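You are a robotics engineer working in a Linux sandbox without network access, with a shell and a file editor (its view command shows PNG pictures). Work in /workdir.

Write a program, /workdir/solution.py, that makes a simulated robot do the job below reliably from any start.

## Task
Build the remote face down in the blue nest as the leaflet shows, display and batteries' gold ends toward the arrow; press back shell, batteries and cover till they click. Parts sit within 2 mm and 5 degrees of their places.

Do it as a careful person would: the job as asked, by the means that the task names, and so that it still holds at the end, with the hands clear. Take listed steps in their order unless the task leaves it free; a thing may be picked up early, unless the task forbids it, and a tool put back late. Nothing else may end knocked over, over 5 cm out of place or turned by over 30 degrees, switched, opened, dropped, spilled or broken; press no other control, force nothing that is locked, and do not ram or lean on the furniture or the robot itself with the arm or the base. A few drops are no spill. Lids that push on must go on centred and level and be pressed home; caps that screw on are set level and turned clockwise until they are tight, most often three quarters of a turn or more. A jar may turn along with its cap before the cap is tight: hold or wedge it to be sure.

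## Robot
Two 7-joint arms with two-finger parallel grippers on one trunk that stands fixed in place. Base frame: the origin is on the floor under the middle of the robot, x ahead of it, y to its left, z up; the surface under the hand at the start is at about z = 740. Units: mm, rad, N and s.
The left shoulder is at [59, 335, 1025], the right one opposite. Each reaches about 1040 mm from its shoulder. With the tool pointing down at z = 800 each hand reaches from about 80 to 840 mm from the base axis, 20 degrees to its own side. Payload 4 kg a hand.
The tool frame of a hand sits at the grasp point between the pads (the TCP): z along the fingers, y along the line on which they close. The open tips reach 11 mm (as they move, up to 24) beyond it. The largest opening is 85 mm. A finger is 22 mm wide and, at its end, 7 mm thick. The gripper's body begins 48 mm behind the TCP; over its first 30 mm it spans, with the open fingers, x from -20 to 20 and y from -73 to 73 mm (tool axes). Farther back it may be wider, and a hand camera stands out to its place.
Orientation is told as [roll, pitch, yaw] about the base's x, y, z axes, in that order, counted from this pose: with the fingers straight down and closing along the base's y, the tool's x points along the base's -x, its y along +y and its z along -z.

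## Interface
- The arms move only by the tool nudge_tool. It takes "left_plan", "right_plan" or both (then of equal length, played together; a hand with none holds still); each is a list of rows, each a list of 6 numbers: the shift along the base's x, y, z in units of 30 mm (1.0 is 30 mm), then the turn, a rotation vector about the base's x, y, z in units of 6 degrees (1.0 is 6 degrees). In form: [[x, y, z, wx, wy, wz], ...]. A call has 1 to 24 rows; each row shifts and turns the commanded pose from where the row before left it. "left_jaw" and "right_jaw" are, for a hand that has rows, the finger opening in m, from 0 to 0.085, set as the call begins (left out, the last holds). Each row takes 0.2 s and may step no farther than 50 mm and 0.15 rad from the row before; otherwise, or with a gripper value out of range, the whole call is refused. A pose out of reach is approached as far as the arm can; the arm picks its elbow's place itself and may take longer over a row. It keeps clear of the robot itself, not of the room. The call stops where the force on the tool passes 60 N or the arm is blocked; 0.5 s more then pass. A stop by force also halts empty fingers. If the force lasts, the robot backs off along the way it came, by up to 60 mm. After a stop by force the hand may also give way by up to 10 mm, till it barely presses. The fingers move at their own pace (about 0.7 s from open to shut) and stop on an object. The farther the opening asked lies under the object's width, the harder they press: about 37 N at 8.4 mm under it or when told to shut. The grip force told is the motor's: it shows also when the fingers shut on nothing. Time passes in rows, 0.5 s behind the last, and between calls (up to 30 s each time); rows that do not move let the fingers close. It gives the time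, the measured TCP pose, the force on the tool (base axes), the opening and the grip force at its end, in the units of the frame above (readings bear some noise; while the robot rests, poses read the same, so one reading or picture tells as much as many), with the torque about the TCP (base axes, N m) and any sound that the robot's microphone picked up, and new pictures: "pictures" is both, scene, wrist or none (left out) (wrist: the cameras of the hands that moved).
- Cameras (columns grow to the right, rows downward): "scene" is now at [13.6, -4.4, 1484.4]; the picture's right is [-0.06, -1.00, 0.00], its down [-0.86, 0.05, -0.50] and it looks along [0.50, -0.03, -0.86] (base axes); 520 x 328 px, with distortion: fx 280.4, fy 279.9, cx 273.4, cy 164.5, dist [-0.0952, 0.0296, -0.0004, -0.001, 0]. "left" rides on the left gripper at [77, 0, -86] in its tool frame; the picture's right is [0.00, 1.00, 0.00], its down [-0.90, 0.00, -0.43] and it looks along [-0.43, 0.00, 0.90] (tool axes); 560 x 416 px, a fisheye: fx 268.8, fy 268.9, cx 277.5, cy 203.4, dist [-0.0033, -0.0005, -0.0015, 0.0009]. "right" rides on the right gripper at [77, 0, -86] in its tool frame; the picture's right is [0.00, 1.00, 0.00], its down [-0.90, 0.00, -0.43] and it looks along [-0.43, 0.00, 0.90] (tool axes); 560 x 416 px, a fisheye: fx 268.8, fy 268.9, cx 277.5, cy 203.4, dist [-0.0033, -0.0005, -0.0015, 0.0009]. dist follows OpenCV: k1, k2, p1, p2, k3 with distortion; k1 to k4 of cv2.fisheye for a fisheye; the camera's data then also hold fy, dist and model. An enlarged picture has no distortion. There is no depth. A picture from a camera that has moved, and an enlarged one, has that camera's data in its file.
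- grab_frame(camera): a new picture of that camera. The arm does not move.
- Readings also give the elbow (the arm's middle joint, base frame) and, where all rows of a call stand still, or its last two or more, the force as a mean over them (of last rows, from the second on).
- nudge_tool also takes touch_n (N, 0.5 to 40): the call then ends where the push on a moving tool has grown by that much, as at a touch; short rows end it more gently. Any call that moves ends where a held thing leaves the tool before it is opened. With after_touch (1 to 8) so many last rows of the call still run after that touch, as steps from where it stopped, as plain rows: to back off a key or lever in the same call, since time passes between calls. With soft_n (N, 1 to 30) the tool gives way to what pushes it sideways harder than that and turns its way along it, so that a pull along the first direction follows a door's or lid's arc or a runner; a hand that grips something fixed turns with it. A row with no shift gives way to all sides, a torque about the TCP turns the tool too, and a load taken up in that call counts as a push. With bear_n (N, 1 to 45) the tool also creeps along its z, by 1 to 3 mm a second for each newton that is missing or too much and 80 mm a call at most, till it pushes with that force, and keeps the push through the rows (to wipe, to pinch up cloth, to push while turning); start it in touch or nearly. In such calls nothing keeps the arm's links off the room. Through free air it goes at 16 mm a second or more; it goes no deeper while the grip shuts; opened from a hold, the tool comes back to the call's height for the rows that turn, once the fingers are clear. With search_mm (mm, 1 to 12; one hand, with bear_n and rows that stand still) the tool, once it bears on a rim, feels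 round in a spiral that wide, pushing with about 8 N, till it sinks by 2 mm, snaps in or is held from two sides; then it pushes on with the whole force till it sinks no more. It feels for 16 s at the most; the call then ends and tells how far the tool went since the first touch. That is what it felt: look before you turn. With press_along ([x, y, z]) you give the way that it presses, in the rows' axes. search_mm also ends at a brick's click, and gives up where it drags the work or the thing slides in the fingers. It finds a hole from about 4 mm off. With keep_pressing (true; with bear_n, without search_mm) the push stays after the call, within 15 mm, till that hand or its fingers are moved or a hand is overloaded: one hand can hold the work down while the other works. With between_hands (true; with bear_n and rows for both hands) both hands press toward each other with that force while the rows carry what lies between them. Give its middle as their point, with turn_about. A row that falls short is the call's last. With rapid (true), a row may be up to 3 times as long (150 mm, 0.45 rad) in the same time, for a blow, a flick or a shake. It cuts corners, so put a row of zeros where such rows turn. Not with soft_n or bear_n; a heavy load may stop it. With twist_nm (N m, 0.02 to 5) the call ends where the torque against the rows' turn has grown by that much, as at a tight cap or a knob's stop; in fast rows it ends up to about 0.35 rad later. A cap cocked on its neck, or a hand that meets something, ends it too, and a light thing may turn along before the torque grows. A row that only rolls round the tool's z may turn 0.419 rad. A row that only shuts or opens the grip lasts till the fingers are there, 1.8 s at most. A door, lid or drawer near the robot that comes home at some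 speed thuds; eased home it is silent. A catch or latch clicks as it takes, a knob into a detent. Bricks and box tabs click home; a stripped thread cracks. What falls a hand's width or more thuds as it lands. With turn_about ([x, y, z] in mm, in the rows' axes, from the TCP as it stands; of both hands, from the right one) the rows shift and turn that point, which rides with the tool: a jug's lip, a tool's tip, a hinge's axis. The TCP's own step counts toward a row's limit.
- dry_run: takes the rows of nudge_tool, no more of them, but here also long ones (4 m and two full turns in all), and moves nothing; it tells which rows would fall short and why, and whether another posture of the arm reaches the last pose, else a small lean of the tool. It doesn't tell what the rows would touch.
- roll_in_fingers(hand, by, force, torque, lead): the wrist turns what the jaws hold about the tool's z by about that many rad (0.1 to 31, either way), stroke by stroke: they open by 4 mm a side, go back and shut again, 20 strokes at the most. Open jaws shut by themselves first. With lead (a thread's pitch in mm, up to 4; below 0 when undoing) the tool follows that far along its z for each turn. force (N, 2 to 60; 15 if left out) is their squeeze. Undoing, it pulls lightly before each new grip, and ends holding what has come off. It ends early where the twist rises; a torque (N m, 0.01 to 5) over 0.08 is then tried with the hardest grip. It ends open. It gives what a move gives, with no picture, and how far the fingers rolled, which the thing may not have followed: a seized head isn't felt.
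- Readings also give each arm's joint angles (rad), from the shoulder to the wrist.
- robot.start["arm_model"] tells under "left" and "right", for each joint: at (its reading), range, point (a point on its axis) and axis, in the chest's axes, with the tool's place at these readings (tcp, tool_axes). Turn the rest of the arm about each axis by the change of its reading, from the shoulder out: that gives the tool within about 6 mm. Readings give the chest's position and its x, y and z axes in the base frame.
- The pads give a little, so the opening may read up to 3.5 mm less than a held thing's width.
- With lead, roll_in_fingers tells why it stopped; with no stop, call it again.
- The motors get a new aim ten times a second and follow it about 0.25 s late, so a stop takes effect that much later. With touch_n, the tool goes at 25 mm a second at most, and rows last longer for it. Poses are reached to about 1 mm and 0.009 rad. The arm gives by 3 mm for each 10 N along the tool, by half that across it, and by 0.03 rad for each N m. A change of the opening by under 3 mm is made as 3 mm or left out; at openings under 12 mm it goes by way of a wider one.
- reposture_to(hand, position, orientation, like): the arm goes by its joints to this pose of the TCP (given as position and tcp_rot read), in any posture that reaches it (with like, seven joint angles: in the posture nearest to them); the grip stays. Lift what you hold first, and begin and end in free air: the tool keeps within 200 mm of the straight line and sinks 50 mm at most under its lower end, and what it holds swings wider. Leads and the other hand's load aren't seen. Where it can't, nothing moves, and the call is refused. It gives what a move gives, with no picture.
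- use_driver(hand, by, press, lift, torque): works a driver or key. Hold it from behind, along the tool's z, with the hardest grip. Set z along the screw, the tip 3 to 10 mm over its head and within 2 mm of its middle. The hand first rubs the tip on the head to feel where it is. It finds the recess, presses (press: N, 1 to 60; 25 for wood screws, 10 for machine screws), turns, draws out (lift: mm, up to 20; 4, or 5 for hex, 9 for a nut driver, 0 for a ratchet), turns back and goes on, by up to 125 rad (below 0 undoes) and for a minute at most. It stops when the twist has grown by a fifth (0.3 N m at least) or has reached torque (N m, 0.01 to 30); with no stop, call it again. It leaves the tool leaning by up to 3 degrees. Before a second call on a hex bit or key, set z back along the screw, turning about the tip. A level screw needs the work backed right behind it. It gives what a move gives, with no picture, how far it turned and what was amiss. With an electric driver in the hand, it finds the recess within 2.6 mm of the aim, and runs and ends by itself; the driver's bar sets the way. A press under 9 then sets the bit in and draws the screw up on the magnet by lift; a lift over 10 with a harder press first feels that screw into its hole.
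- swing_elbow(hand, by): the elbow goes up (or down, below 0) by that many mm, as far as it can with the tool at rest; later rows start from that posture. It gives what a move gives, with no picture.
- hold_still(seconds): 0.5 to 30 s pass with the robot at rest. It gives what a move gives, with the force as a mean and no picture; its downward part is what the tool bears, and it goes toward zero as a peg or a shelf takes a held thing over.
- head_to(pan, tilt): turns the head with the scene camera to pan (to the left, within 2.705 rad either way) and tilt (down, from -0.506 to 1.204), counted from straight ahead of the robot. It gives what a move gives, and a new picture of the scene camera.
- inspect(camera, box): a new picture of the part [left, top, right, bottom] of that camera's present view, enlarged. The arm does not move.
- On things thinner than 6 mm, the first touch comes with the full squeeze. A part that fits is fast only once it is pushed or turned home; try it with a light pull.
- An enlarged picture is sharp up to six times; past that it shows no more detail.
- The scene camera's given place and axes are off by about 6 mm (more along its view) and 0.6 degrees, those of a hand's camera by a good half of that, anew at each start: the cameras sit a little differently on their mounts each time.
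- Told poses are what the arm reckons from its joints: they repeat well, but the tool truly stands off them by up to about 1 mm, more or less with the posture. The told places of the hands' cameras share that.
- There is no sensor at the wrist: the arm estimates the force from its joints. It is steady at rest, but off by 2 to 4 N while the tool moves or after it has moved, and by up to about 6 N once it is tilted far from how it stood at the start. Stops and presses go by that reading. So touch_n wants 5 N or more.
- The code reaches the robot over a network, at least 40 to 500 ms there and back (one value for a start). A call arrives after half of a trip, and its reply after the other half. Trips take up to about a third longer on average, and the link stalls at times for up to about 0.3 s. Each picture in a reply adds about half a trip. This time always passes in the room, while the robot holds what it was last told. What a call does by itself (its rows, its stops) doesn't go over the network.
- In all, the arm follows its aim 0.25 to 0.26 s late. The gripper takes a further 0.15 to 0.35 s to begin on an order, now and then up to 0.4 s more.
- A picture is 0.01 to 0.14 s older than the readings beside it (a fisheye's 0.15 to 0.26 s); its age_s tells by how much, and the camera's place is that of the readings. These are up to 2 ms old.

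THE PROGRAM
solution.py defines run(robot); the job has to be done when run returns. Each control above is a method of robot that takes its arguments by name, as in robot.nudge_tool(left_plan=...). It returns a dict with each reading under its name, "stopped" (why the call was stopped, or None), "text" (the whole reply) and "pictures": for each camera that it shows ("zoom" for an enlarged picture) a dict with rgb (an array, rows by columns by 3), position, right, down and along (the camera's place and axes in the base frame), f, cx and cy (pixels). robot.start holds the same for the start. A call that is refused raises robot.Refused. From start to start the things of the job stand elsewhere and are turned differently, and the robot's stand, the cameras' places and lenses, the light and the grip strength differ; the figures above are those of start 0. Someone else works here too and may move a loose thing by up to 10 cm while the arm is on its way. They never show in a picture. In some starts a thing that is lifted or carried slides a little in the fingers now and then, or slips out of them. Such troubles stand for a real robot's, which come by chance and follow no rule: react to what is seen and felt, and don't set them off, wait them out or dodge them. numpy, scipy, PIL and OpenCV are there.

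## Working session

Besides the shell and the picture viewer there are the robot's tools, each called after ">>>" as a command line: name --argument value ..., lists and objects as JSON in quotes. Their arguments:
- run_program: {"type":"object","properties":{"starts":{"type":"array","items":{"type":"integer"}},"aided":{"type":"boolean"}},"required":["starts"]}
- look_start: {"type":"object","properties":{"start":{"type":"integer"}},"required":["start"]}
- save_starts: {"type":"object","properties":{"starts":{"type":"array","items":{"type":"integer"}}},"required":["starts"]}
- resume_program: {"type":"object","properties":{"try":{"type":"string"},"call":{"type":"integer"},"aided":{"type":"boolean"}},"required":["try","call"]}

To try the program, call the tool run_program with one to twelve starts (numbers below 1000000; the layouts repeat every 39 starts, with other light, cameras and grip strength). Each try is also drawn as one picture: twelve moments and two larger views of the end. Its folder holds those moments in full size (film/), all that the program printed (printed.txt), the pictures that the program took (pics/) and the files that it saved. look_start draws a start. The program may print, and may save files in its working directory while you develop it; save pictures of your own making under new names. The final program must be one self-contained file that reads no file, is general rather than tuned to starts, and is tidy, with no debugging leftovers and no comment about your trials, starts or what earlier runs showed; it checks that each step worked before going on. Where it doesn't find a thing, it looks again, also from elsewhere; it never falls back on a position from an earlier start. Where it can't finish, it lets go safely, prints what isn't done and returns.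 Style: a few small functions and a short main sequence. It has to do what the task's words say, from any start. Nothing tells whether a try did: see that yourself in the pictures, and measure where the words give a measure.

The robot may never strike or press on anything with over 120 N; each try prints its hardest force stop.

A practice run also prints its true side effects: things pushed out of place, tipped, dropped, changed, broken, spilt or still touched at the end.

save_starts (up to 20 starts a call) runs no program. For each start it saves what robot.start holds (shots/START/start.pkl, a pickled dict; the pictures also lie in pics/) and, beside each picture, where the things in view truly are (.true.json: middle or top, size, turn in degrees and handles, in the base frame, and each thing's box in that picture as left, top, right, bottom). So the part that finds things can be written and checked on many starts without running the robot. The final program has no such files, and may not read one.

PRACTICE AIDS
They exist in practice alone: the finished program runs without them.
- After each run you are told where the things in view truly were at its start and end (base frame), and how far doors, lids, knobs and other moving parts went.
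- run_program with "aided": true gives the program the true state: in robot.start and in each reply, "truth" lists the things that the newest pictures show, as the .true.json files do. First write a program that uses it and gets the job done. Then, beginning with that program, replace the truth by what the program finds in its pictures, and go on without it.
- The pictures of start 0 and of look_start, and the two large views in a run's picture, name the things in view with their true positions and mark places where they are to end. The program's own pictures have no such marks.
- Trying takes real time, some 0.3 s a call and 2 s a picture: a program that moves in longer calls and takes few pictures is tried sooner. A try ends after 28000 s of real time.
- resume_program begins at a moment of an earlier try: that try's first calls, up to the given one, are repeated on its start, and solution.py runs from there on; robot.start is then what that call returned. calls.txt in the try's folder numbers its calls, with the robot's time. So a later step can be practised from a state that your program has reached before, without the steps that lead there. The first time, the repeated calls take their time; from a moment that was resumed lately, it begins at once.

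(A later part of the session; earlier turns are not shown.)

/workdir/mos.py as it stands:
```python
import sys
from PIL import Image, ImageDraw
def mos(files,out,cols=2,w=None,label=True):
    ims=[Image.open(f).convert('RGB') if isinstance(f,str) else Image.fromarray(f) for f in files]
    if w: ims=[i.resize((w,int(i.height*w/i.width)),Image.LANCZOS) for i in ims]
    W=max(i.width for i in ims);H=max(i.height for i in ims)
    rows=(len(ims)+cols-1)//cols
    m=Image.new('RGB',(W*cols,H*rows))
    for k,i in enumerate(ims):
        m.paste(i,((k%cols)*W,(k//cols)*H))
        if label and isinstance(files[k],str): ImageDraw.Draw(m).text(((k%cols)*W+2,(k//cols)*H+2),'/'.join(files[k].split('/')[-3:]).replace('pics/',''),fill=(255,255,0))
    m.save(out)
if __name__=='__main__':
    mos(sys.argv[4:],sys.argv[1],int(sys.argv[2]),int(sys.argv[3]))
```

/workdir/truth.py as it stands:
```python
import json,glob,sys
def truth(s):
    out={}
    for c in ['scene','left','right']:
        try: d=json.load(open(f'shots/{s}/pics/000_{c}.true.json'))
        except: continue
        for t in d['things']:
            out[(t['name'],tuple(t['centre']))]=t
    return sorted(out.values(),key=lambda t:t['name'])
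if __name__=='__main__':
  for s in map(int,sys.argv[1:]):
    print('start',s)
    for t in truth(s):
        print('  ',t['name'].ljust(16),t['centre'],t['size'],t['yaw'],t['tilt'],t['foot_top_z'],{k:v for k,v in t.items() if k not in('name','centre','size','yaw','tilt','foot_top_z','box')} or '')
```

```bash
cd /workdir && cat src/5_task.py src/9_debug.py build.sh
```

```text
# ---------------------------------------------------------------- handling parts


@dataclass(eq=False)
class Grasp:
    """hand: the hand's pose in the part's frame."""
    arm: Arm
    hand: np.ndarray
    width: float
    cost: float = 0.0


def grip_pose(shape, grip, lean, roll=0.0):
    """The hand's pose in the part's frame, with both fingertips down at the best level."""
    x, y, yaw, width = grip
    hand = pose(x, y, 0, yaw) @ pose(roll=roll) @ pose(pitch=lean) @ pose(-np.clip(lean / 2, -8, 8), 0, tip(width) - 3)
    ends = carried(hand, fingertips(width, width))[:, 2].reshape(2, 4, -1)[:, 0]
    return raised(hand, shape.hold[0] - ends.min(1).max())


def grasps(bench, part, leans=(0, 12, -12, 22, -22, 32, -32)):
    """The ways to take the part where it lies, the best first."""
    found = []
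    for grip in part.shape.grips:
        slope = six(part.pose @ pose(yaw=grip[2]))[5]
        for lean, roll in product(leans, (0, -slope / 2, -slope) if abs(slope) > 3 else (0,)):
            hand = part.pose @ grip_pose(part.shape, grip, lean, roll)
            rise = max(0, bench.clash(carried(hand, fingertips(grip[3], grip[3] + 6)), part))
            hand = inv(part.pose) @ raised(hand, rise)
            cost = (8 * (rise / np.ptp(part.shape.hold)) ** 2 + norm(grip[:2]) / 40 + 2 * (lean / 30) ** 2 + 3 * (roll / 8) ** 2
                    + sum(6 * np.exp(-norm(six(inv(hand) @ tried)) / 20) for tried in part.failed))
            found += [Grasp(arm, hand, grip[3], cost + bench.strain(arm, part.pose @ hand)) for arm in bench.arms]
    return sorted((grasp for grasp in found if grasp.cost < np.inf), key=lambda grasp: grasp.cost)


def setting_cost(bench, part, grasp, goal, drop=0.0):
    """How awkward it is to set the part down at the goal with that grasp."""
    hand = goal @ grasp.hand
    fall = max(0, bench.clash(carried(hand, fingertips(grasp.width, grasp.width + 5)), part))
    return bench.strain(grasp.arm, hand) + fall / 2 + 6 * max(0, fall - drop)


def pick(bench, part, grasp):
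    """Grips the part, after a last look from right above it."""
    arm = grasp.arm
    bench.travel(arm, raised(part.pose @ grasp.hand, 40), grasp.width + 22)
    view = arm.look(part.pose[:3, 3], 2 * max(part.shape.size) + 40)
    seen, agreement = fit([view], part.shape, part.pose, (2, 1.2, 0.7, 0.5), (1, 1, 0.1, 1, 0.1, 0.1))
    if agreement < 0.35:
        raise Setback(f'the {part.name} has moved')
    hand = seen @ grasp.hand
    arm.move(raised(hand, 28), opening=grasp.width + 6, rest=3)
    arm.move(raised(hand, 14), raised(hand, -0.7), step=4, touch_n=7)
    arm.move(opening=grasp.width - (4 if grasp.width > 15 else 8), rest=5)
    if abs(arm.opening - grasp.width + 0.3) > 2:
        part.failed.append(grasp.hand)
        let_go(arm, grasp.width + 6)
        raise Setback(f'the grip on the {part.name} missed')
    bench.held = part, grasp
    held = inv(arm.pose) @ seen
    grasp.hand = inv(pose(y=-carried(held, [*grasp.hand[:2, 3], 0])[1]) @ held)


def carry(bench, goal, height):
    """Lifts the held part gently and brings it over the goal."""
    _, grasp = bench.held
    grasp.arm.move(raised(grasp.arm.aim, 12), step=4)
    bench.travel(grasp.arm, raised(goal @ grasp.hand, height))


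def let_go(arm, opening):
    arm.move(opening=opening, rest=4)
    arm.move(raised(arm.aim, 15), step=5)


def release(bench, goal):
    part, grasp = bench.held
    part.pose, bench.held = goal, None
    let_go(grasp.arm, grasp.width + 5)


def lower(bench, goal):
    """Lowers the held part onto the goal till it touches, and lets go."""
    _, grasp = bench.held
    grasp.arm.move(raised(goal @ grasp.hand, -3), step=2, touch_n=6)
    release(bench, goal)


def slot_in(bench, goal):
    """Lowers the held window into its slot; where it meets the rim, lifts it and tries a little to the side."""
    part, grasp = bench.held
    for x, y in ((0, 0), (0, 0), (0.6, 0), (-0.6, 0), (0, 0.6), (0, -0.6)):
        hand = pose(x, y) @ goal @ grasp.hand
        for _ in range(2):
            grasp.arm.move(raised(hand, 4.5), step=4, rest=2)
        grasp.arm.move(raised(hand, -2), step=2, touch_n=6)
        if grasp.arm.pose[2, 3] < hand[2, 3] + 1.3:
            part.shape = SET_WINDOW
            return release(bench, goal)
    raise Setback(f'the {part.name} did not go into its slot')


def measure_grip(bench):
    """Sees how the held part sits in the fingers. Gives the view, with the part blanked."""
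    part, grasp = bench.held
    shape, guess = part.shape, grasp.arm.pose @ inv(grasp.hand)
    along, aside, _ = abs(carried(inv(grasp.hand), shape.edges[:, :3])).T
    squash = 1 - abs(grasp.hand[:2, 1]) * max(0, 1 - grasp.arm.opening / grasp.width) * (shape is KEYPAD)
    shape = replace(shape, edges=shape.edges[(along > 16) | (aside < grasp.width / 2 - 0.7)] * [*squash, 1, 1, 1, 1, 1], boxes=())
    view = grasp.arm.look(guess[:3, 3], 200)
    sway = shape.sway / 8
    seen, agreement = fit([view], shape, guess, (2, 1.2, 0.7, 0.5), (1.5, 0.7, 0.3, 1.5, sway, sway / 2))
    slid, better = fit([view], shape, guess, (8, 5, 3, 2, 1.2, 0.7, 0.5), (6, 2, min(4, max(shape.size) / 15), 8, 6 * sway, 2 * sway))
    if better > agreement + 0.15:
        seen, agreement = slid, better
    if agreement < 0.3:
        part.failed.append(grasp.hand)
        raise Setback(f'the {part.name} is not in the fingers as it should be')
    grasp.hand = inv(seen) @ view.hand
    view.blank(shape, seen)
    return view


def insert(bench, seat):
    """Brings the held part over its seat, lines it up by sight and sets it in."""
    part, grasp = bench.held
    goal = raised(seat, part.proud)
    carry(bench, goal, 26)
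    for height in (11, 8):
        goal = raised(inv(drift(bench, [measure_grip(bench)])) @ seat, part.proud)
        if setting_cost(bench, part, grasp, goal, part.drop + 2) > 25:
            raise Setback(f'the {part.name} cannot be set in as it is held')
        grasp.arm.move(raised(goal @ grasp.hand, height), step=8, rest=2)
    (slot_in if part.shape in WINDOWS else lower)(bench, goal)


def free_spots(bench, part, room, yaws=(0, 90, -90, 180)):
    """Level poses on the bare table before the trays, with that much room at the part's sides."""
    length, width, _ = np.add(part.shape.size, (22, room, 0))
    outline = np.array(spots(np.linspace(-length, length, 15), np.linspace(-width, width, 13), 0.5))
    poses = [pose(x, y, TABLE, yaw) for x in np.arange(420, bench.nest[0, 3] - 120, 35) for y in range(-280, 281, 35) for yaw in yaws]
    return [raised(T, -part.shape.underside[0, 2]) for T in poses if bench.clash(carried(T, outline), part) < 0]


def best_way(bench, part, options, goals, drop=0.0, worth=lambda goal: 0):
    """The cost, grasp and goal that go best together."""
    ways = [(grasp.cost + setting_cost(bench, part, grasp, goal, drop) + worth(goal), grasp, goal) for grasp in options for goal in goals]
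    return min(ways, key=lambda way: way[0], default=(np.inf, None, None))


def set_aside(bench, part, goals=None):
    """Moves the part, or the one in the fingers, to one of the goals or any free spot that both arms reach."""
    def worth(goal):
        return norm(goal[:2, 3] - [450, 0]) / 150 + abs(six(goal)[3]) / 90
    options = [bench.held[1]] if bench.held else grasps(bench, part)[:8]
    goals = goals or free_spots(bench, part, 22) or free_spots(bench, part, 15)
    cost, grasp, goal = best_way(bench, part, options, sorted(goals, key=worth)[:60], 6, worth)
    if cost == np.inf:
        raise Setback(f'there is no way to move the {part.name} aside')
    if not bench.held:
        pick(bench, part, grasp)
    carry(bench, goal, 22)
    lower(bench, goal)


def fetch(bench, part):
    """Takes the part to its seat; or, if no grasp suits both places, to a spot from where one will."""
    options = grasps(bench, part)
    seats = bench.seats(part)
    cost, grasp, goal = best_way(bench, part, options, [raised(seat, part.proud) for seat in seats], part.drop)
    if not options or cost > options[0].cost + 12:
        return set_aside(bench, part)
    pick(bench, part, grasp)
    insert(bench, raised(goal, -part.proud))


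def reach_to_press(bench, point):
    """Brings the shut fingertips of the handier arm over a point. Gives that arm and its pose at the point."""
    ways = [(arm, pose(*point) @ grip_pose(RIM, (0, 0, yaw, 0), lean)) for arm in bench.arms
            for yaw in six(bench.shell)[3] + np.array([0, 180]) for lean in (0, 12, -12, 22, -22, 32, -32)]
    arm, hand = min(ways, key=lambda way: bench.strain(*way) + norm(way[0].unwound(way[1]) - way[0].unwound(way[0].aim)) / 800)
    bench.travel(arm, raised(hand, 25), 0)
    arm.move(raised(hand, 5), step=10, rest=2)
    return arm, hand


def press(bench, part):
    arm, hand = reach_to_press(bench, carried(part.pose, [0, 0, part.shape.size[2]]))
    reply = arm.move(raised(hand, -part.proud - 14), step=1.5, touch_n=34)
    part.clicked |= 'snap' in reply['text'] or 'click' in reply['text']
    arm.move(raised(hand, 15), step=6)
    part.pose = raised(part.pose, -part.proud) if part.clicked else part.pose


def stand_up(bench, part):
    """Takes the fallen window with the hand lying low toward the robot, swings it upright and sets it down."""
    def suits(T):
        lane = spots(range(-200, 21, 20), range(-60, 61, 20), 8)
        return abs(T[0, 0]) > 0.9 and bench.clash(carried(pose(*T[:3, 3]), lane), part) < 0
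    options = [grasp for grasp in grasps(bench, part, [68]) if (part.pose @ grasp.hand)[0, 2] < 0 and suits(part.pose)]
    goals = [part.pose @ pose(z=5.7, pitch=pitch) @ pose(z=-2) for pitch in (83, -83)]
    cost, grasp, goal = best_way(bench, part, options, goals, 1)
    if cost > 25:
        return set_aside(bench, part, [T for T in free_spots(bench, part, 22, (0, 180)) if suits(T)])
    upright = part.pose
    pick(bench, part, grasp)
    carry(bench, goal, 22)
    lower(bench, goal)
    part.shape, part.pose = WINDOW, upright


def untangle(bench, host, display):
    """Lifts a part away from the display, unless the two are wedged into each other."""
    caught = inv(host.pose) @ display.pose
    set_aside(bench, host, free_spots(bench, host, 45))
    if examine(bench, display, host.pose @ caught) and tangled(host, display):
        raise Hopeless(f'the display is wedged in the {host.name}')


# ---------------------------------------------------------------- the job


def offset(bench, part):
    """How the part lies relative to its seat: x, y, z, yaw, pitch and roll."""
    return min((six(inv(seat) @ part.pose) for seat in bench.seats(part)), key=lambda off: abs(off[3]))


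def lies_on(a, b):
    """Whether a part lies on another."""
    points = carried(inv(b.pose) @ a.pose, a.shape.underside)
    within = (abs(points[:, :2]) < np.subtract(b.shape.size[:2], 1)).all(1)
    return within.any() and points[within, 2].mean() > b.shape.underside[0, 2] + 1


def tangled(host, display):
    """Whether a thin part may be caught in the display."""
    points = carried(inv(host.pose) @ display.pose, display.shape.underside)
    within = (abs(points[:, :2]) < np.subtract(host.shape.size[:2], 1)).all(1)
    return display.shape is DISPLAY and host.shape in (FRONT, BOARD) and within.any()


def on_nest(bench, part):
    return (abs(carried(inv(bench.nest) @ part.pose, part.shape.underside)[:, :2]) < [84, 38]).all(1).any()


def in_the_way(bench, part):
    """A loose part that lies on the nest or on this part or is tangled with it, if there is one."""
    return next((other for other in bench.others(part) if not other.done
                 and (on_nest(bench, other) or lies_on(other, part) or tangled(other, part) or tangled(part, other))), None)


def clear_away(bench, part, blocker):
    locate(bench, blocker)
    if tangled(part, blocker):
        untangle(bench, part, blocker)
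    elif tangled(blocker, part):
        untangle(bench, blocker, part)
    elif in_the_way(bench, part) is blocker:
        set_aside(bench, blocker)


def seated(bench, part):
    x, y, z, yaw, pitch, roll = offset(bench, part)
    return np.hypot(x, y) < 1.8 and abs(z) < 1.3 and abs(yaw) < 3.5 and np.hypot(pitch, roll) < 4.2


def resting(bench, part):
    x, y, z, yaw, pitch, roll = offset(bench, part)
    return np.hypot(x, y) < 2.2 and z < part.proud + 2.5 and abs(yaw) < 4 and np.hypot(pitch, roll) < 8


def advance(bench, part):
    """Looks at the part and takes the next action that brings it nearer to its seat."""
    locate(bench, part)
    blocker = in_the_way(bench, part)
    if blocker:
        clear_away(bench, part, blocker)
    elif part.shape is FALLEN_WINDOW:
        stand_up(bench, part)
    elif seated(bench, part) and (part.clicked or not part.proud):
        part.done = True
        if part.shape is FRONT:
            x, y, _, yaw, _, _ = six(part.pose)
            bench.shell = pose(x, y, bench.nest[2, 3], yaw)
    elif part.proud and resting(bench, part):
        press(bench, part)
    else:
        fetch(bench, part)


def recover(bench):
    """After a setback, puts down what is still held and frees the hands."""
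    if bench.held:
        part, grasp = bench.held
        grasp.arm.move(rest=3)
        if grasp.arm.opening > grasp.width - 2.5:
            return set_aside(bench, part)
        x, y, _, yaw, _, _ = six(grasp.arm.pose @ inv(grasp.hand))
        part.pose, bench.held = pose(x, y, TABLE + 6, yaw), None


def install(bench, part):
    for _ in range(12):
        try:
            recover(bench)
            advance(bench, part)
        except Setback as setback:
            print('Trying again:', setback)
        if part.done:
            return True
    return False


def run(robot):
    bench = Bench(robot)
    take_stock(bench)
    try:
        all(install(bench, part) for part in bench.parts)
    except Hopeless as reason:
        print('Giving up:', reason)
    recover(bench)
    for arm in bench.arms:
        bench.park(arm)
    missing = [part.name for part in bench.parts if not part.done]
    print('Not in place: ' + ', '.join(missing) if missing else 'The remote is built.')


# ================= DEBUG (not part of the final program)
import pickle, traceback, time as _time, sys as _sys
np.set_printoptions(suppress=True, linewidth=220, precision=2)
import io
_out, _print = io.StringIO(), print
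def print(*a): _print(*a, file=_out)
LOG, TAG, B, MOVES = [], ['start'], [None], []
def _rel(T):
    b = B[0]
    return six(inv(b.nest) @ T).round(1) if b and b.nest is not None and T is not None else None
_read = Arm.read
def _read2(self, reply):
    self.reply = reply
    return _read(self, reply)
Arm.read = _read2
_look = Arm.look
def _look2(self, target, size):
    v = _look(self, target, size)
    v.index = len(LOG)
    LOG.append(dict(rgb=v.rgb, f=v.focal, cx=v.centre[0], cy=v.centre[1], position=v.told[:3, 3], right=v.told[:3, 0], down=v.told[:3, 1], along=v.told[:3, 2],
                    tag=' '.join(TAG[-2:]), hand=self.name, H=v.hand, jaw=v.opening, truth=self.reply.get('truth'), fits=[], cal=self.camera_error))
    return v
Arm.look = _look2
_move = Arm.move
def _move2(self, *g, **k):
    try:
        return _move(self, *g, **k)
    finally:
        r = self.reply; h = self.name
        MOVES.append((h, self.pose, r[h + '_elbow'], r[h + '_joint angles'], B[0].nest if B[0] else None))
        heard = [l for l in r['text'].split('\n') if 'heard' in l]
        if r['stopped'] or heard or 'touch_n' in k or 'bear_n' in k or (not g and 'opening' in k) or (g and norm(g[-1][:3, 3] - self.pose[:3, 3]) > 2):
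            print(f"      mv {h[0]} t{r['time']:.0f}", _rel(self.pose), 'miss', (self.pose[:3, 3] - g[-1][:3, 3]).round(1) if g else '', 'F', r[h + '_wrist_force'], 'w', r[h + '_grip_width'], r[h + '_finger_force'], (r['stopped'] or '')[:90 if 'search_mm' not in k else 400], heard or '', r['text'][:300] if 'search_mm' in k else '')
Arm.move = _move2
_fit = fit
NAMES = {id(v): k for k, v in list(globals().items()) if isinstance(v, Shape)}
def fit(views, shape, guess, *a, **k):
    T, q = _fit(views, shape, guess, *a, **k)
    who = _sys._getframe(1).f_code.co_name
    if who == '<genexpr>' and _sys._getframe(2).f_code.co_name == 'check': who = 'check'
    if who == 'measure_grip': NAMES[id(shape)] = NAMES[id(B[0].held[0].shape)]
    if who not in ('<genexpr>', '<listcomp>', 'candidates', 'calibrate'):
        for v in views:
            if hasattr(v, 'index'): LOG[v.index]['fits'].append((who, NAMES.get(id(shape)), T, q, guess))
        print(f"      fit {who} {NAMES.get(id(shape))} {[getattr(v, 'index', -1) for v in views]} q{q:.2f}", _rel(T), 'd', six(inv(guess) @ T).round(1))
    return T, q
def _wrap(name):
    f = globals()[name]
    def g(*a, **k):
        part = next((x for x in a if isinstance(x, Part)), None)
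        if isinstance(a[0], Bench): B[0] = a[0]
        gr = next((x for x in a if isinstance(x, Grasp)), None)
        print('  ' * (len(TAG) - 1) + name, part.name if part else '', (gr.arm.name, six(gr.hand).round(1), gr.width, round(gr.cost, 1)) if gr else '')
        TAG.append(name + (' ' + part.name.split()[0] if part else ''))
        try:
            return f(*a, **k)
        finally:
            TAG.pop()
            b = B[0]
            if name == 'locate' and part.pose is not None:
                off = offset(b, part)
                print('      =>', part.name, NAMES[id(part.shape)], _rel(part.pose), ('off %s' % off.round(1)) if norm(off[:2]) < 30 else '')
            if name == 'take_stock' and b.nest is not None:
                print('nest', six(b.nest), 'leaflet', _rel(b.leaflet), [six(arm.camera_error) for arm in b.arms])
                for p in b.parts: print('   ', p.name, NAMES[id(p.shape)], _rel(p.pose))
    globals()[name] = g
for _n in ('take_stock', 'measure_nest', 'survey', 'locate', 'pick', 'insert', 'set_aside', 'press', 'pull_apart', 'stand_up', 'coax', 'untangle'):
    if _n in globals(): _wrap(_n)
_run = run
def run(robot):
    try:
        _run(robot)
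    except Exception:
        traceback.print_exc(file=_out)
    finally:
        for z in LOG: z['rgb'] = cv2.imencode('.jpg', np.ascontiguousarray(z['rgb']), [1, 97])[1]
        pickle.dump(LOG, open('log.pkl', 'wb'))
        pickle.dump(MOVES, open('moves.pkl', 'wb'))
        b = B[0]
        print('cpu', round(_time.process_time()), 'pictures', len(LOG), 'done', [p.name for p in b.parts if p.done] if b else None)
        open('dbg.txt', 'w').write(_out.getvalue())
        _print(_out.getvalue().splitlines()[-2][:60])
#!/bin/sh
# build.sh [debug]
cd /workdir && cat src/[1-5]_*.py > solution.py
[ "$1" = debug ] && cat src/9_debug.py >> solution.py
python -m py_compile solution.py && wc -l solution.py
```

```bash
cd /workdir; cat /tmp/b.py; cat /tmp/b2.py /tmp/b3.py; cat lg.sh
```

```text
exec(open('/workdir/dev/off.py').read())
def V(z):
    z=dict(z); z['rgb']=rgb(z); a=FakeArm(); a.camera_error=z['cal']; a.opening=z['jaw']; a.pose=z['H']; return View(z,a)
def pairs(run,name):
    L=pickle.load(open(f'runs/{run}/log.pkl','rb')); i=0; out=[]
    while i<len(L)-1:
        F=[f for f in L[i]['fits'] if f[0]=='check' and f[1]==name]
        if F: out.append((i,[V(L[i]),V(L[i+1])],F)); i+=1
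        i+=1
    return out
def bat(g=10.4,f=19.6,r=-21.9,R=5.25,sides=True,span=50,n=9):
    found=[]
    for a,b,shade in ((-21,-8,GREEN),(6,9.5,GREEN),(11.5,18.5,GOLD)) if sides else ():
        found += line((a, -R), (b, -R), 0, 0, shade, 1.2) + line((b, R), (a, R), 0, 0, shade, 1.2)
    for turn in np.radians(np.linspace(-span,span,n)):
        y,z=R*np.sin(turn),R*np.cos(turn)
        found+=[(g,y,z,z,-1,0,GOLD),(f,y,z,z,1,0,GOLD),(r,y,z,z,-1,0,GREEN)]
    return replace(BATTERY,edges=found,boxes=())
if __name__=='__main__':
  sh=bat(); G={}
  for run in ('035_start2','035_start3','035_start30'):
    for i,W,F in pairs(run,'BATTERY'):
        T=max(F,key=lambda f:f[3])[2]
        if T[2,3]>760: continue
        T,q=fit(W,sh,T@pose(1.9),(2,1.2,.7,.5),(5,5,5,8,2,2)); print(run,i,six(T).round(1),round(q,2))
        for v in W:
            m=match(v,sh,T,1.0); r=misses(v,T,m)
            for p,ri,w in zip(m[0],r,m[3]):
                k=round(p[0],1) if round(p[0],1) in (10.4,19.6,-21.9) else 'side'
                G.setdefault(k,[]).append((ri,w))
  for k,a in G.items(): a=np.array(a); print(k,np.percentile(a[:,0],[10,25,50,75,90]),a[:,1].mean())
exec(open('/tmp/b.py').read().split("if __name__")[0])
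def nestof(run): return true_nest(int(run.split('start')[1]))
A=bat(11.15,20.7,-21.2,5.2); Bm=bat(11.15,20.7,-21.2,5.2,False,60,15)
for run in ('035_start2','035_start3','035_start30'):
    n=nestof(run); P=[p for p in pairs(run,'BATTERY') if max(p[2],key=lambda f:f[3])[2][2,3]>760]
    for i,W,F in P[:3]+P[-3:]:
        g=F[0][4]; y=12*np.sign((inv(n)@g)[1,3]); o=[]
        for sh in (A,Bm):
            T,q=max((fit(W,sh,n@pose(-46,y,z),(*wide,1.2,.7,.5),(5,5,5,8,2,2)) for wide in ((),(4,3,2)) for z in (14,19)),key=lambda f:f[1])
            o+=[six(inv(n)@T)[:5].round(1),round(q,2)]
        print(run[-2:],i,*o)
exec(open('/tmp/b.py').read().split("if __name__")[0])
def nestof(run): return true_nest(int(run.split('start')[1]))
def board(shade,step,fine):
    found = rect(-69.5, 65.45, -21.45, 21.45, 0, 1.2, shade, 1,step) + rect(23.54, 35.66, -6.06, 6.06, 1.2, 2.7, ANY, 1, fine)
    found += disc(4.56, 0, 4, 1.2, 12.1, ANY,12)
    for side in (1, -1):
        found += rect(-56.7, -49.6, 9 * side, 15 * side, 1.3, 1.3, ANY, 0.7, fine)
    return replace(BOARD,edges=found,boxes=())
Ms=(board(GREEN,3,2),board(GREEN,6,1),board(GREEN,99,1))
for run in ('035_start2','035_start3','035_start30'):
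    n=nestof(run)
    for i,W,F in pairs(run,'BOARD'):
        g=F[0][4]; o=[]; seat=norm((inv(n)@g)[:2,3])<5
        if seat: g=n@pose(-1,0,5)
        for sh in Ms:
            T,q=max((fit(W,sh,g,(*wide,1.2,.7,.5),(5,5,5,8,10,10)) for wide in ((),(4,3,2))),key=lambda f:f[1])
            o+=[six(inv(n)@T)[[0,1,2,4,5] if seat else [2,4,5]].round(1),round(q,2)]
        print(run[-2:],i,*o)
C=replace(COVER,edges=rect(-30.9,30.9,-24.65,24.65,5.9,5.9,ANY,6,2),boxes=())
C2=replace(COVER,edges=rect(-31.3,31.3,-25.05,25.05,5.6,5.6,LIGHT,6,2),boxes=())
n=nestof('035_start3')
for i,W,F in pairs('035_start3','COVER')[2:6]:
    o=[]
    for sh in (C,C2):
        T,q=max((fit(W,sh,n@pose(-45,0,17),(*wide,1.2,.7,.5),(5,5,1,8,1,1)) for wide in ((),(4,3,2))),key=lambda f:f[1])
        o+=[six(inv(n)@T).round(1),round(q,2)]
    print(i,*o)
#!/bin/sh
# lg.sh RUN from-pattern nlines : compact log
awk -v p="$2" '$0~p{f=1} f' runs/$1/dbg.txt | grep -vE "fit (check|drift|follow)" | sed -E 's/ +/ /g; s/\[ /[/g; s/np.float64//; s/array//; s/stopped in row [0-9]+ \((left|right) hand\): /!/; s/the force on the tool changed.*/touch/' | cut -c1-${4:-150} | head -${3:-40}
```

```bash
cd /workdir && cat dev/elb.py; ls runs | tail -20; cat dev/aid.py; cat crop.py show.py
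```

```text
exec(open('/workdir/dev/off.py').read())
R=[]
for f in glob.glob(f'/workdir/runs/{sys.argv[1]}/moves.pkl'):
    M=pickle.load(open(f,'rb')); nest=M[-1][4]
    for h,T,e,q,_ in M:
        s=1 if h=='left' else -1; S=np.array([60,330*s,1025.]); W=carried(T,[0,0,309.5])-S; e=np.array(e)-S
        u=W/norm(W); up=np.array([0,0,1.])-u*u[2]; up/=norm(up); out=np.cross(up,u)*s
        sw=np.degrees(np.arctan2(e@out,e@up)); z=T[:3,2]
        bear=np.degrees(np.arctan2(W[1],W[0]))*s
        R.append((sw,np.degrees(np.arctan2(z@out,z@up)),bear,norm(W),(six(T)[3]*s-bear+18)%360-18,tilt(T),e[1]*s,615-(e[1]+S[1]-nest[1,3])*s,s,int(f.split('start')[1].split('/')[0]),*(T[:3,3]-nest[:3,3])))
R=np.array(R); print(len(R)); print('swivel toolswivel bearing dist twist tilt elbow_out wallgap side start xyz')
for r in R[np.argsort(R[:,7])[:400:40]]: print(r.round())
A=np.c_[np.ones(len(R)),R[:,1],R[:,2],R[:,3]-550,R[:,4]-150]; c=np.linalg.lstsq(A,R[:,0],rcond=None)[0]; print(c,np.std(A@c-R[:,0]),np.std(R[:,0]),np.percentile(R[:,0],[1,50,99]))
import matplotlib; matplotlib.use('Agg'); import matplotlib.pyplot as plt
fig,ax=plt.subplots(1,2,figsize=(14,5)); sc=ax[0].scatter(R[:,4],R[:,0],c=R[:,3],s=8); plt.colorbar(sc); ax[0].grid()
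sc=ax[1].scatter(R[:,4],R[:,0],c=R[:,1],s=8,cmap='coolwarm'); plt.colorbar(sc); plt.savefig('/tmp/m.png',dpi=80)
P=R[(abs(R[:,12]-268)<3)]; print('parking'); 
for s in (2,3,25,30):
    for side in (1,-1):
        p=P[(P[:,9]==s)&(P[:,8]==side)]
        if len(p): print(s,side,p[:,0].min().round(),p[:,0].max().round(),p[:,7].min().round(),p[0,4].round())
025_start30
026_start0
026_start11
026_start2
026_start30
027_start11
028_start11
029_start11
030_start11
031_start11
032_start11
033_start11
034_start2
034_start25
034_start30
035_start2
035_start25
035_start3
035_start30
tmp
np.set_printoptions(suppress=True, linewidth=220, precision=1)
import pickle
PICS = []
def arms(robot):
    out = []
    for n in ('left', 'right'):
        a = Arm.__new__(Arm); a.robot, a.name, a.side = robot, n, 1 if n == 'left' else -1
        a.shoulder = np.array([60.0, 330.0 * a.side, 1025.0]); a.read(robot.hold_still(seconds=0.5)); a.aim = a.pose; a.camera_error = np.eye(4)
        a.lens = robot.grab_frame(camera=n)['pictures'][n]; out.append(a)
    return out
def truths(robot, cams=('scene', 'left')):
    return {x['name']: x for c in cams for x in robot.grab_frame(camera=c)['truth']}
def tp(t): return pose(*t['centre'][:2], t['foot_top_z'][0], t['yaw'] + 90)
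def say(robot, tag, a, r, host):
    t = truths(robot)
    rel = six(inv(tp(t[host])) @ tp(t['display']))[[0, 1, 3]].round() if host in t and 'display' in t else None
    print(tag, 'F', r[a.name + '_wrist_force'], 'w', a.opening, a.pose[:3, 3], 'rel', rel, [(t[n]['foot_top_z'], t[n]['tilt']) for n in ('display', host) if n in t], (r['stopped'] or '')[30:60])
    return t
def shot(a, p, size, tag):
    PICS.append(dict(rgb=a.look(np.array(p, float), size).rgb, tag=tag)); pickle.dump(PICS, open('log.pkl', 'wb'))
def take(a, H, w, sq=8):
    a.move(cruising(a.aim), cruising(H), raised(H, 15), opening=w + 7, rest=2)
    a.move(raised(H, -0.5), step=3, touch_n=7); a.move(opening=w - sq, rest=5)
def put(a, H, w):
    a.move(raised(a.aim, 10), step=4); a.move(cruising(a.aim), cruising(H), raised(H, 18), rest=2)
    a.move(raised(H, -3), step=2, touch_n=6); a.move(opening=w + 6, rest=4); a.move(raised(a.aim, 50), step=10)
def bring(robot, a, host, G, w, goal):
    for i in range(3):
        try:
            take(a, tp(truths(robot)[host]) @ G, w); print('grip', a.opening)
            return put(a, goal @ G, w)
        except Setback as e:
            print(e); a.move(raised(a.aim, 40), opening=w + 7)
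"""crop.py RUN cols width mm [SHAPE] idx... : crops round the last best non-nest fit, with overlay"""
import sys,pickle
exec(open('/workdir/dev/off.py').read())
L=pickle.load(open(f'runs/{sys.argv[1]}/log.pkl','rb')); mm=float(sys.argv[4]); w=int(sys.argv[3]); out=[]
want=None
for i in sys.argv[5:]:
    if not i.lstrip('-').isdigit(): want=i; continue
    i=int(i)
    z=dict(L[i]); z['rgb']=rgb(z); a=FakeArm(); a.camera_error=z['cal']; a.opening=z['jaw']; a.pose=z['H']; v=View(z,a)
    who,n,T,q,g=max([f for f in z['fits'] if f[1] not in('NEST','RIM') and f[0]!='follow_shell' and want in (None,f[1])],key=lambda f:f[3])
    c=v.pixels(T[:3,3]); r=mm/2*v.focal/carried(inv(v.camera),T[:3,3])[2]; k=w/2/r
    M=np.float32([[k,0,w/2-k*c[0]],[0,k,w/2-k*c[1]]])
    im=cv2.warpAffine(np.clip((z['rgb']/np.percentile(z['rgb'],99.5))**.8*245,0,255).astype(np.uint8),M,(w,w),flags=cv2.INTER_CUBIC)
    P=carried(T,outline(globals()[n],T,v.camera[:3,3])[0])
    for u in (v.pixels(P[v.shows(P)])-c)*k+w/2: cv2.circle(im,(int(u[0]*16),int(u[1]*16)),16,(255,0,255),-1,cv2.LINE_AA,4)
    cv2.putText(im,f"{i} {n} {q:.2f}",(4,20),0,0.6,(255,255,0),2); out.append(im)
mos(out,'/tmp/m.png',int(sys.argv[2]),w)
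import pickle,sys
import numpy as np, cv2
from mos import mos
run=sys.argv[1]; L=pickle.load(open(f'runs/{run}/log.pkl','rb'))
cols=int(sys.argv[2]); w=int(sys.argv[3])
sel=sys.argv[4:]
exec(open('/workdir/dev/off.py').read())
def g(i,z):
    z=dict(z); z['rgb']=rgb(z)
    if z.get('fits'):
        a=FakeArm(); a.camera_error=z['cal']; a.opening=z['jaw']; a.pose=z['H']
        last={n:(globals()[n],T) for who,n,T,q,g0 in sorted(z['fits'],key=lambda f:f[3]) if n}
        im=draw(View(z,a),list(last.values()))
        cv2.putText(im,f"{i} {z.get('tag','')}",(4,20),0,0.7,(255,255,0),2); return im
    im=np.clip(z['rgb']*(235/np.percentile(z['rgb'],99.5)),0,255).astype(np.uint8).copy()
    cv2.putText(im,f"{i} {z.get('tag','')}",(4,20),0,0.7,(255,255,0),2); return im
idx=[]
for s in sel:
    if ':' in s: a,b=s.split(':'); idx+=list(range(len(L)))[int(a or 0):int(b) if b else None]
    elif s.lstrip('-').isdigit(): idx.append(int(s))
    else: idx+=[i for i,z in enumerate(L) if s in z.get('tag','')]
mos([g(i,L[i]) for i in idx or range(len(L))],'/tmp/m.png',cols,w)
```

```bash
cd /workdir && sed -i '/matplotlib/d; /ax\[1\]/d; /ax\[0\]/d' dev/elb.py && python dev/elb.py '035*' ; cat dev/off.py | head -60
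```

```text
1097
swivel toolswivel bearing dist twist tilt elbow_out wallgap side start xyz
[  21.    0.   -0.  494.   23.    0.   93.   83.   -1.    3.  -82. -437.   76.]
[   5.    0.  -15.  442.   35.    0.   18.  208.   -1.   30. -255. -307.  268.]
[ -2.   1.  20. 549.  84.   1. 102. 242.   1.  30. -52. 455.  16.]
[  -3.   -0.    1.  692.   13.    0.   -2.  277.   -1.    2.   65. -348.  252.]
[  24.    0.  -24.  618.   25.    0.  -74.  300.   -1.   30.   -5. -135.   15.]
[  28.    1.  -34.  690.   26.    8. -158.  334.   -1.    3.   34.  -37.   90.]
[ -12.   -0.  -18.  567.  198.    0. -141.  367.   -1.   30.  -37. -216.   66.]
[ -17.   -1.   -6.  478.  186.   11. -109.  384.   -1.    2.  -35. -291.   29.]
[  22.   -0.  -31.  610.   27.    0. -102.  397.    1.    2.  -49.   12.   81.]
[  25.   -7.  -34.  698.   34.   12. -181.  407.   -1.   30.   74.    0.   42.]
[-6.84  0.35 -0.08  0.02 -0.18] 7.542113284181787 17.24487333954982 [-33.04   6.52  35.35]
parking
2 1 2.0 3.0 281.0 28.0
2 -1 -0.0 4.0 258.0 31.0
3 1 1.0 6.0 366.0 18.0
3 -1 2.0 7.0 152.0 40.0
25 1 2.0 3.0 283.0 28.0
25 -1 2.0 4.0 259.0 30.0
30 1 1.0 3.0 331.0 23.0
30 -1 3.0 5.0 208.0 35.0
"""offline helpers: load the real source without the task, and logged pictures as Views"""
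import sys, glob, pickle, time
sys.path.insert(0,'/workdir')
for f in ('1_shapes','2_vision'): exec(open(f'/workdir/src/{f}.py').read())
from truth import truth
from mos import mos
np.set_printoptions(suppress=True,linewidth=200,precision=2)
MOUNT=pose(-77,0,86); MOUNT[:3,:3]=np.array([[0,1,0],[.9026,0,.4305],[.4305,0,-.9026]]).T
class FakeArm:
    def __init__(s): s.mount=MOUNT; s.camera_error=np.eye(4); s.opening=85
def rgb(z): return z['rgb'] if z['rgb'].ndim==3 else cv2.imdecode(z['rgb'],1)
def views(path,arms=None,keep=lambda z:True):
    arms=arms or {'left':FakeArm(),'right':FakeArm()}; V=[]
    for z in pickle.load(open(path,'rb')):
        if not keep(z): continue
        a=arms.get(z.get('hand'))
        if a: a.opening=z.get('jaw',85); a.pose=camera_pose(z)@inv(MOUNT)
        z['rgb']=rgb(z)
        if 'cal' in z and a: a.pose=z['H']; a.camera_error=z['cal']
        v=View(z,a); v.z=z; V.append(v)
    return V,arms
def true_nest(s):
    b1=max([t for t in truth(s%39) if t['name']=='small battery'],key=lambda t:t['centre'][1])
    return pose(b1['centre'][0]+48,b1['centre'][1]+215.7,752)
def draw(v,items,reach=None):
    im=np.clip(v.rgb*(235/np.percentile(v.rgb,99.5)),0,255).astype(np.uint8).copy()
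    for shape,T in items:
        P=carried(T,outline(shape,T,v.camera[:3,3])[0])
        for u in v.pixels(P[v.shows(P)]): cv2.circle(im,(int(u[0]*16),int(u[1]*16)),12,(255,0,0),-1,cv2.LINE_AA,4)
    return im
SH={'front shell':FRONT,'back shell':BACK,'rubber keypad':KEYPAD,'display':DISPLAY,'circuit board':BOARD,'battery cover':COVER,'infrared window':WINDOW,'small battery':BATTERY}
```

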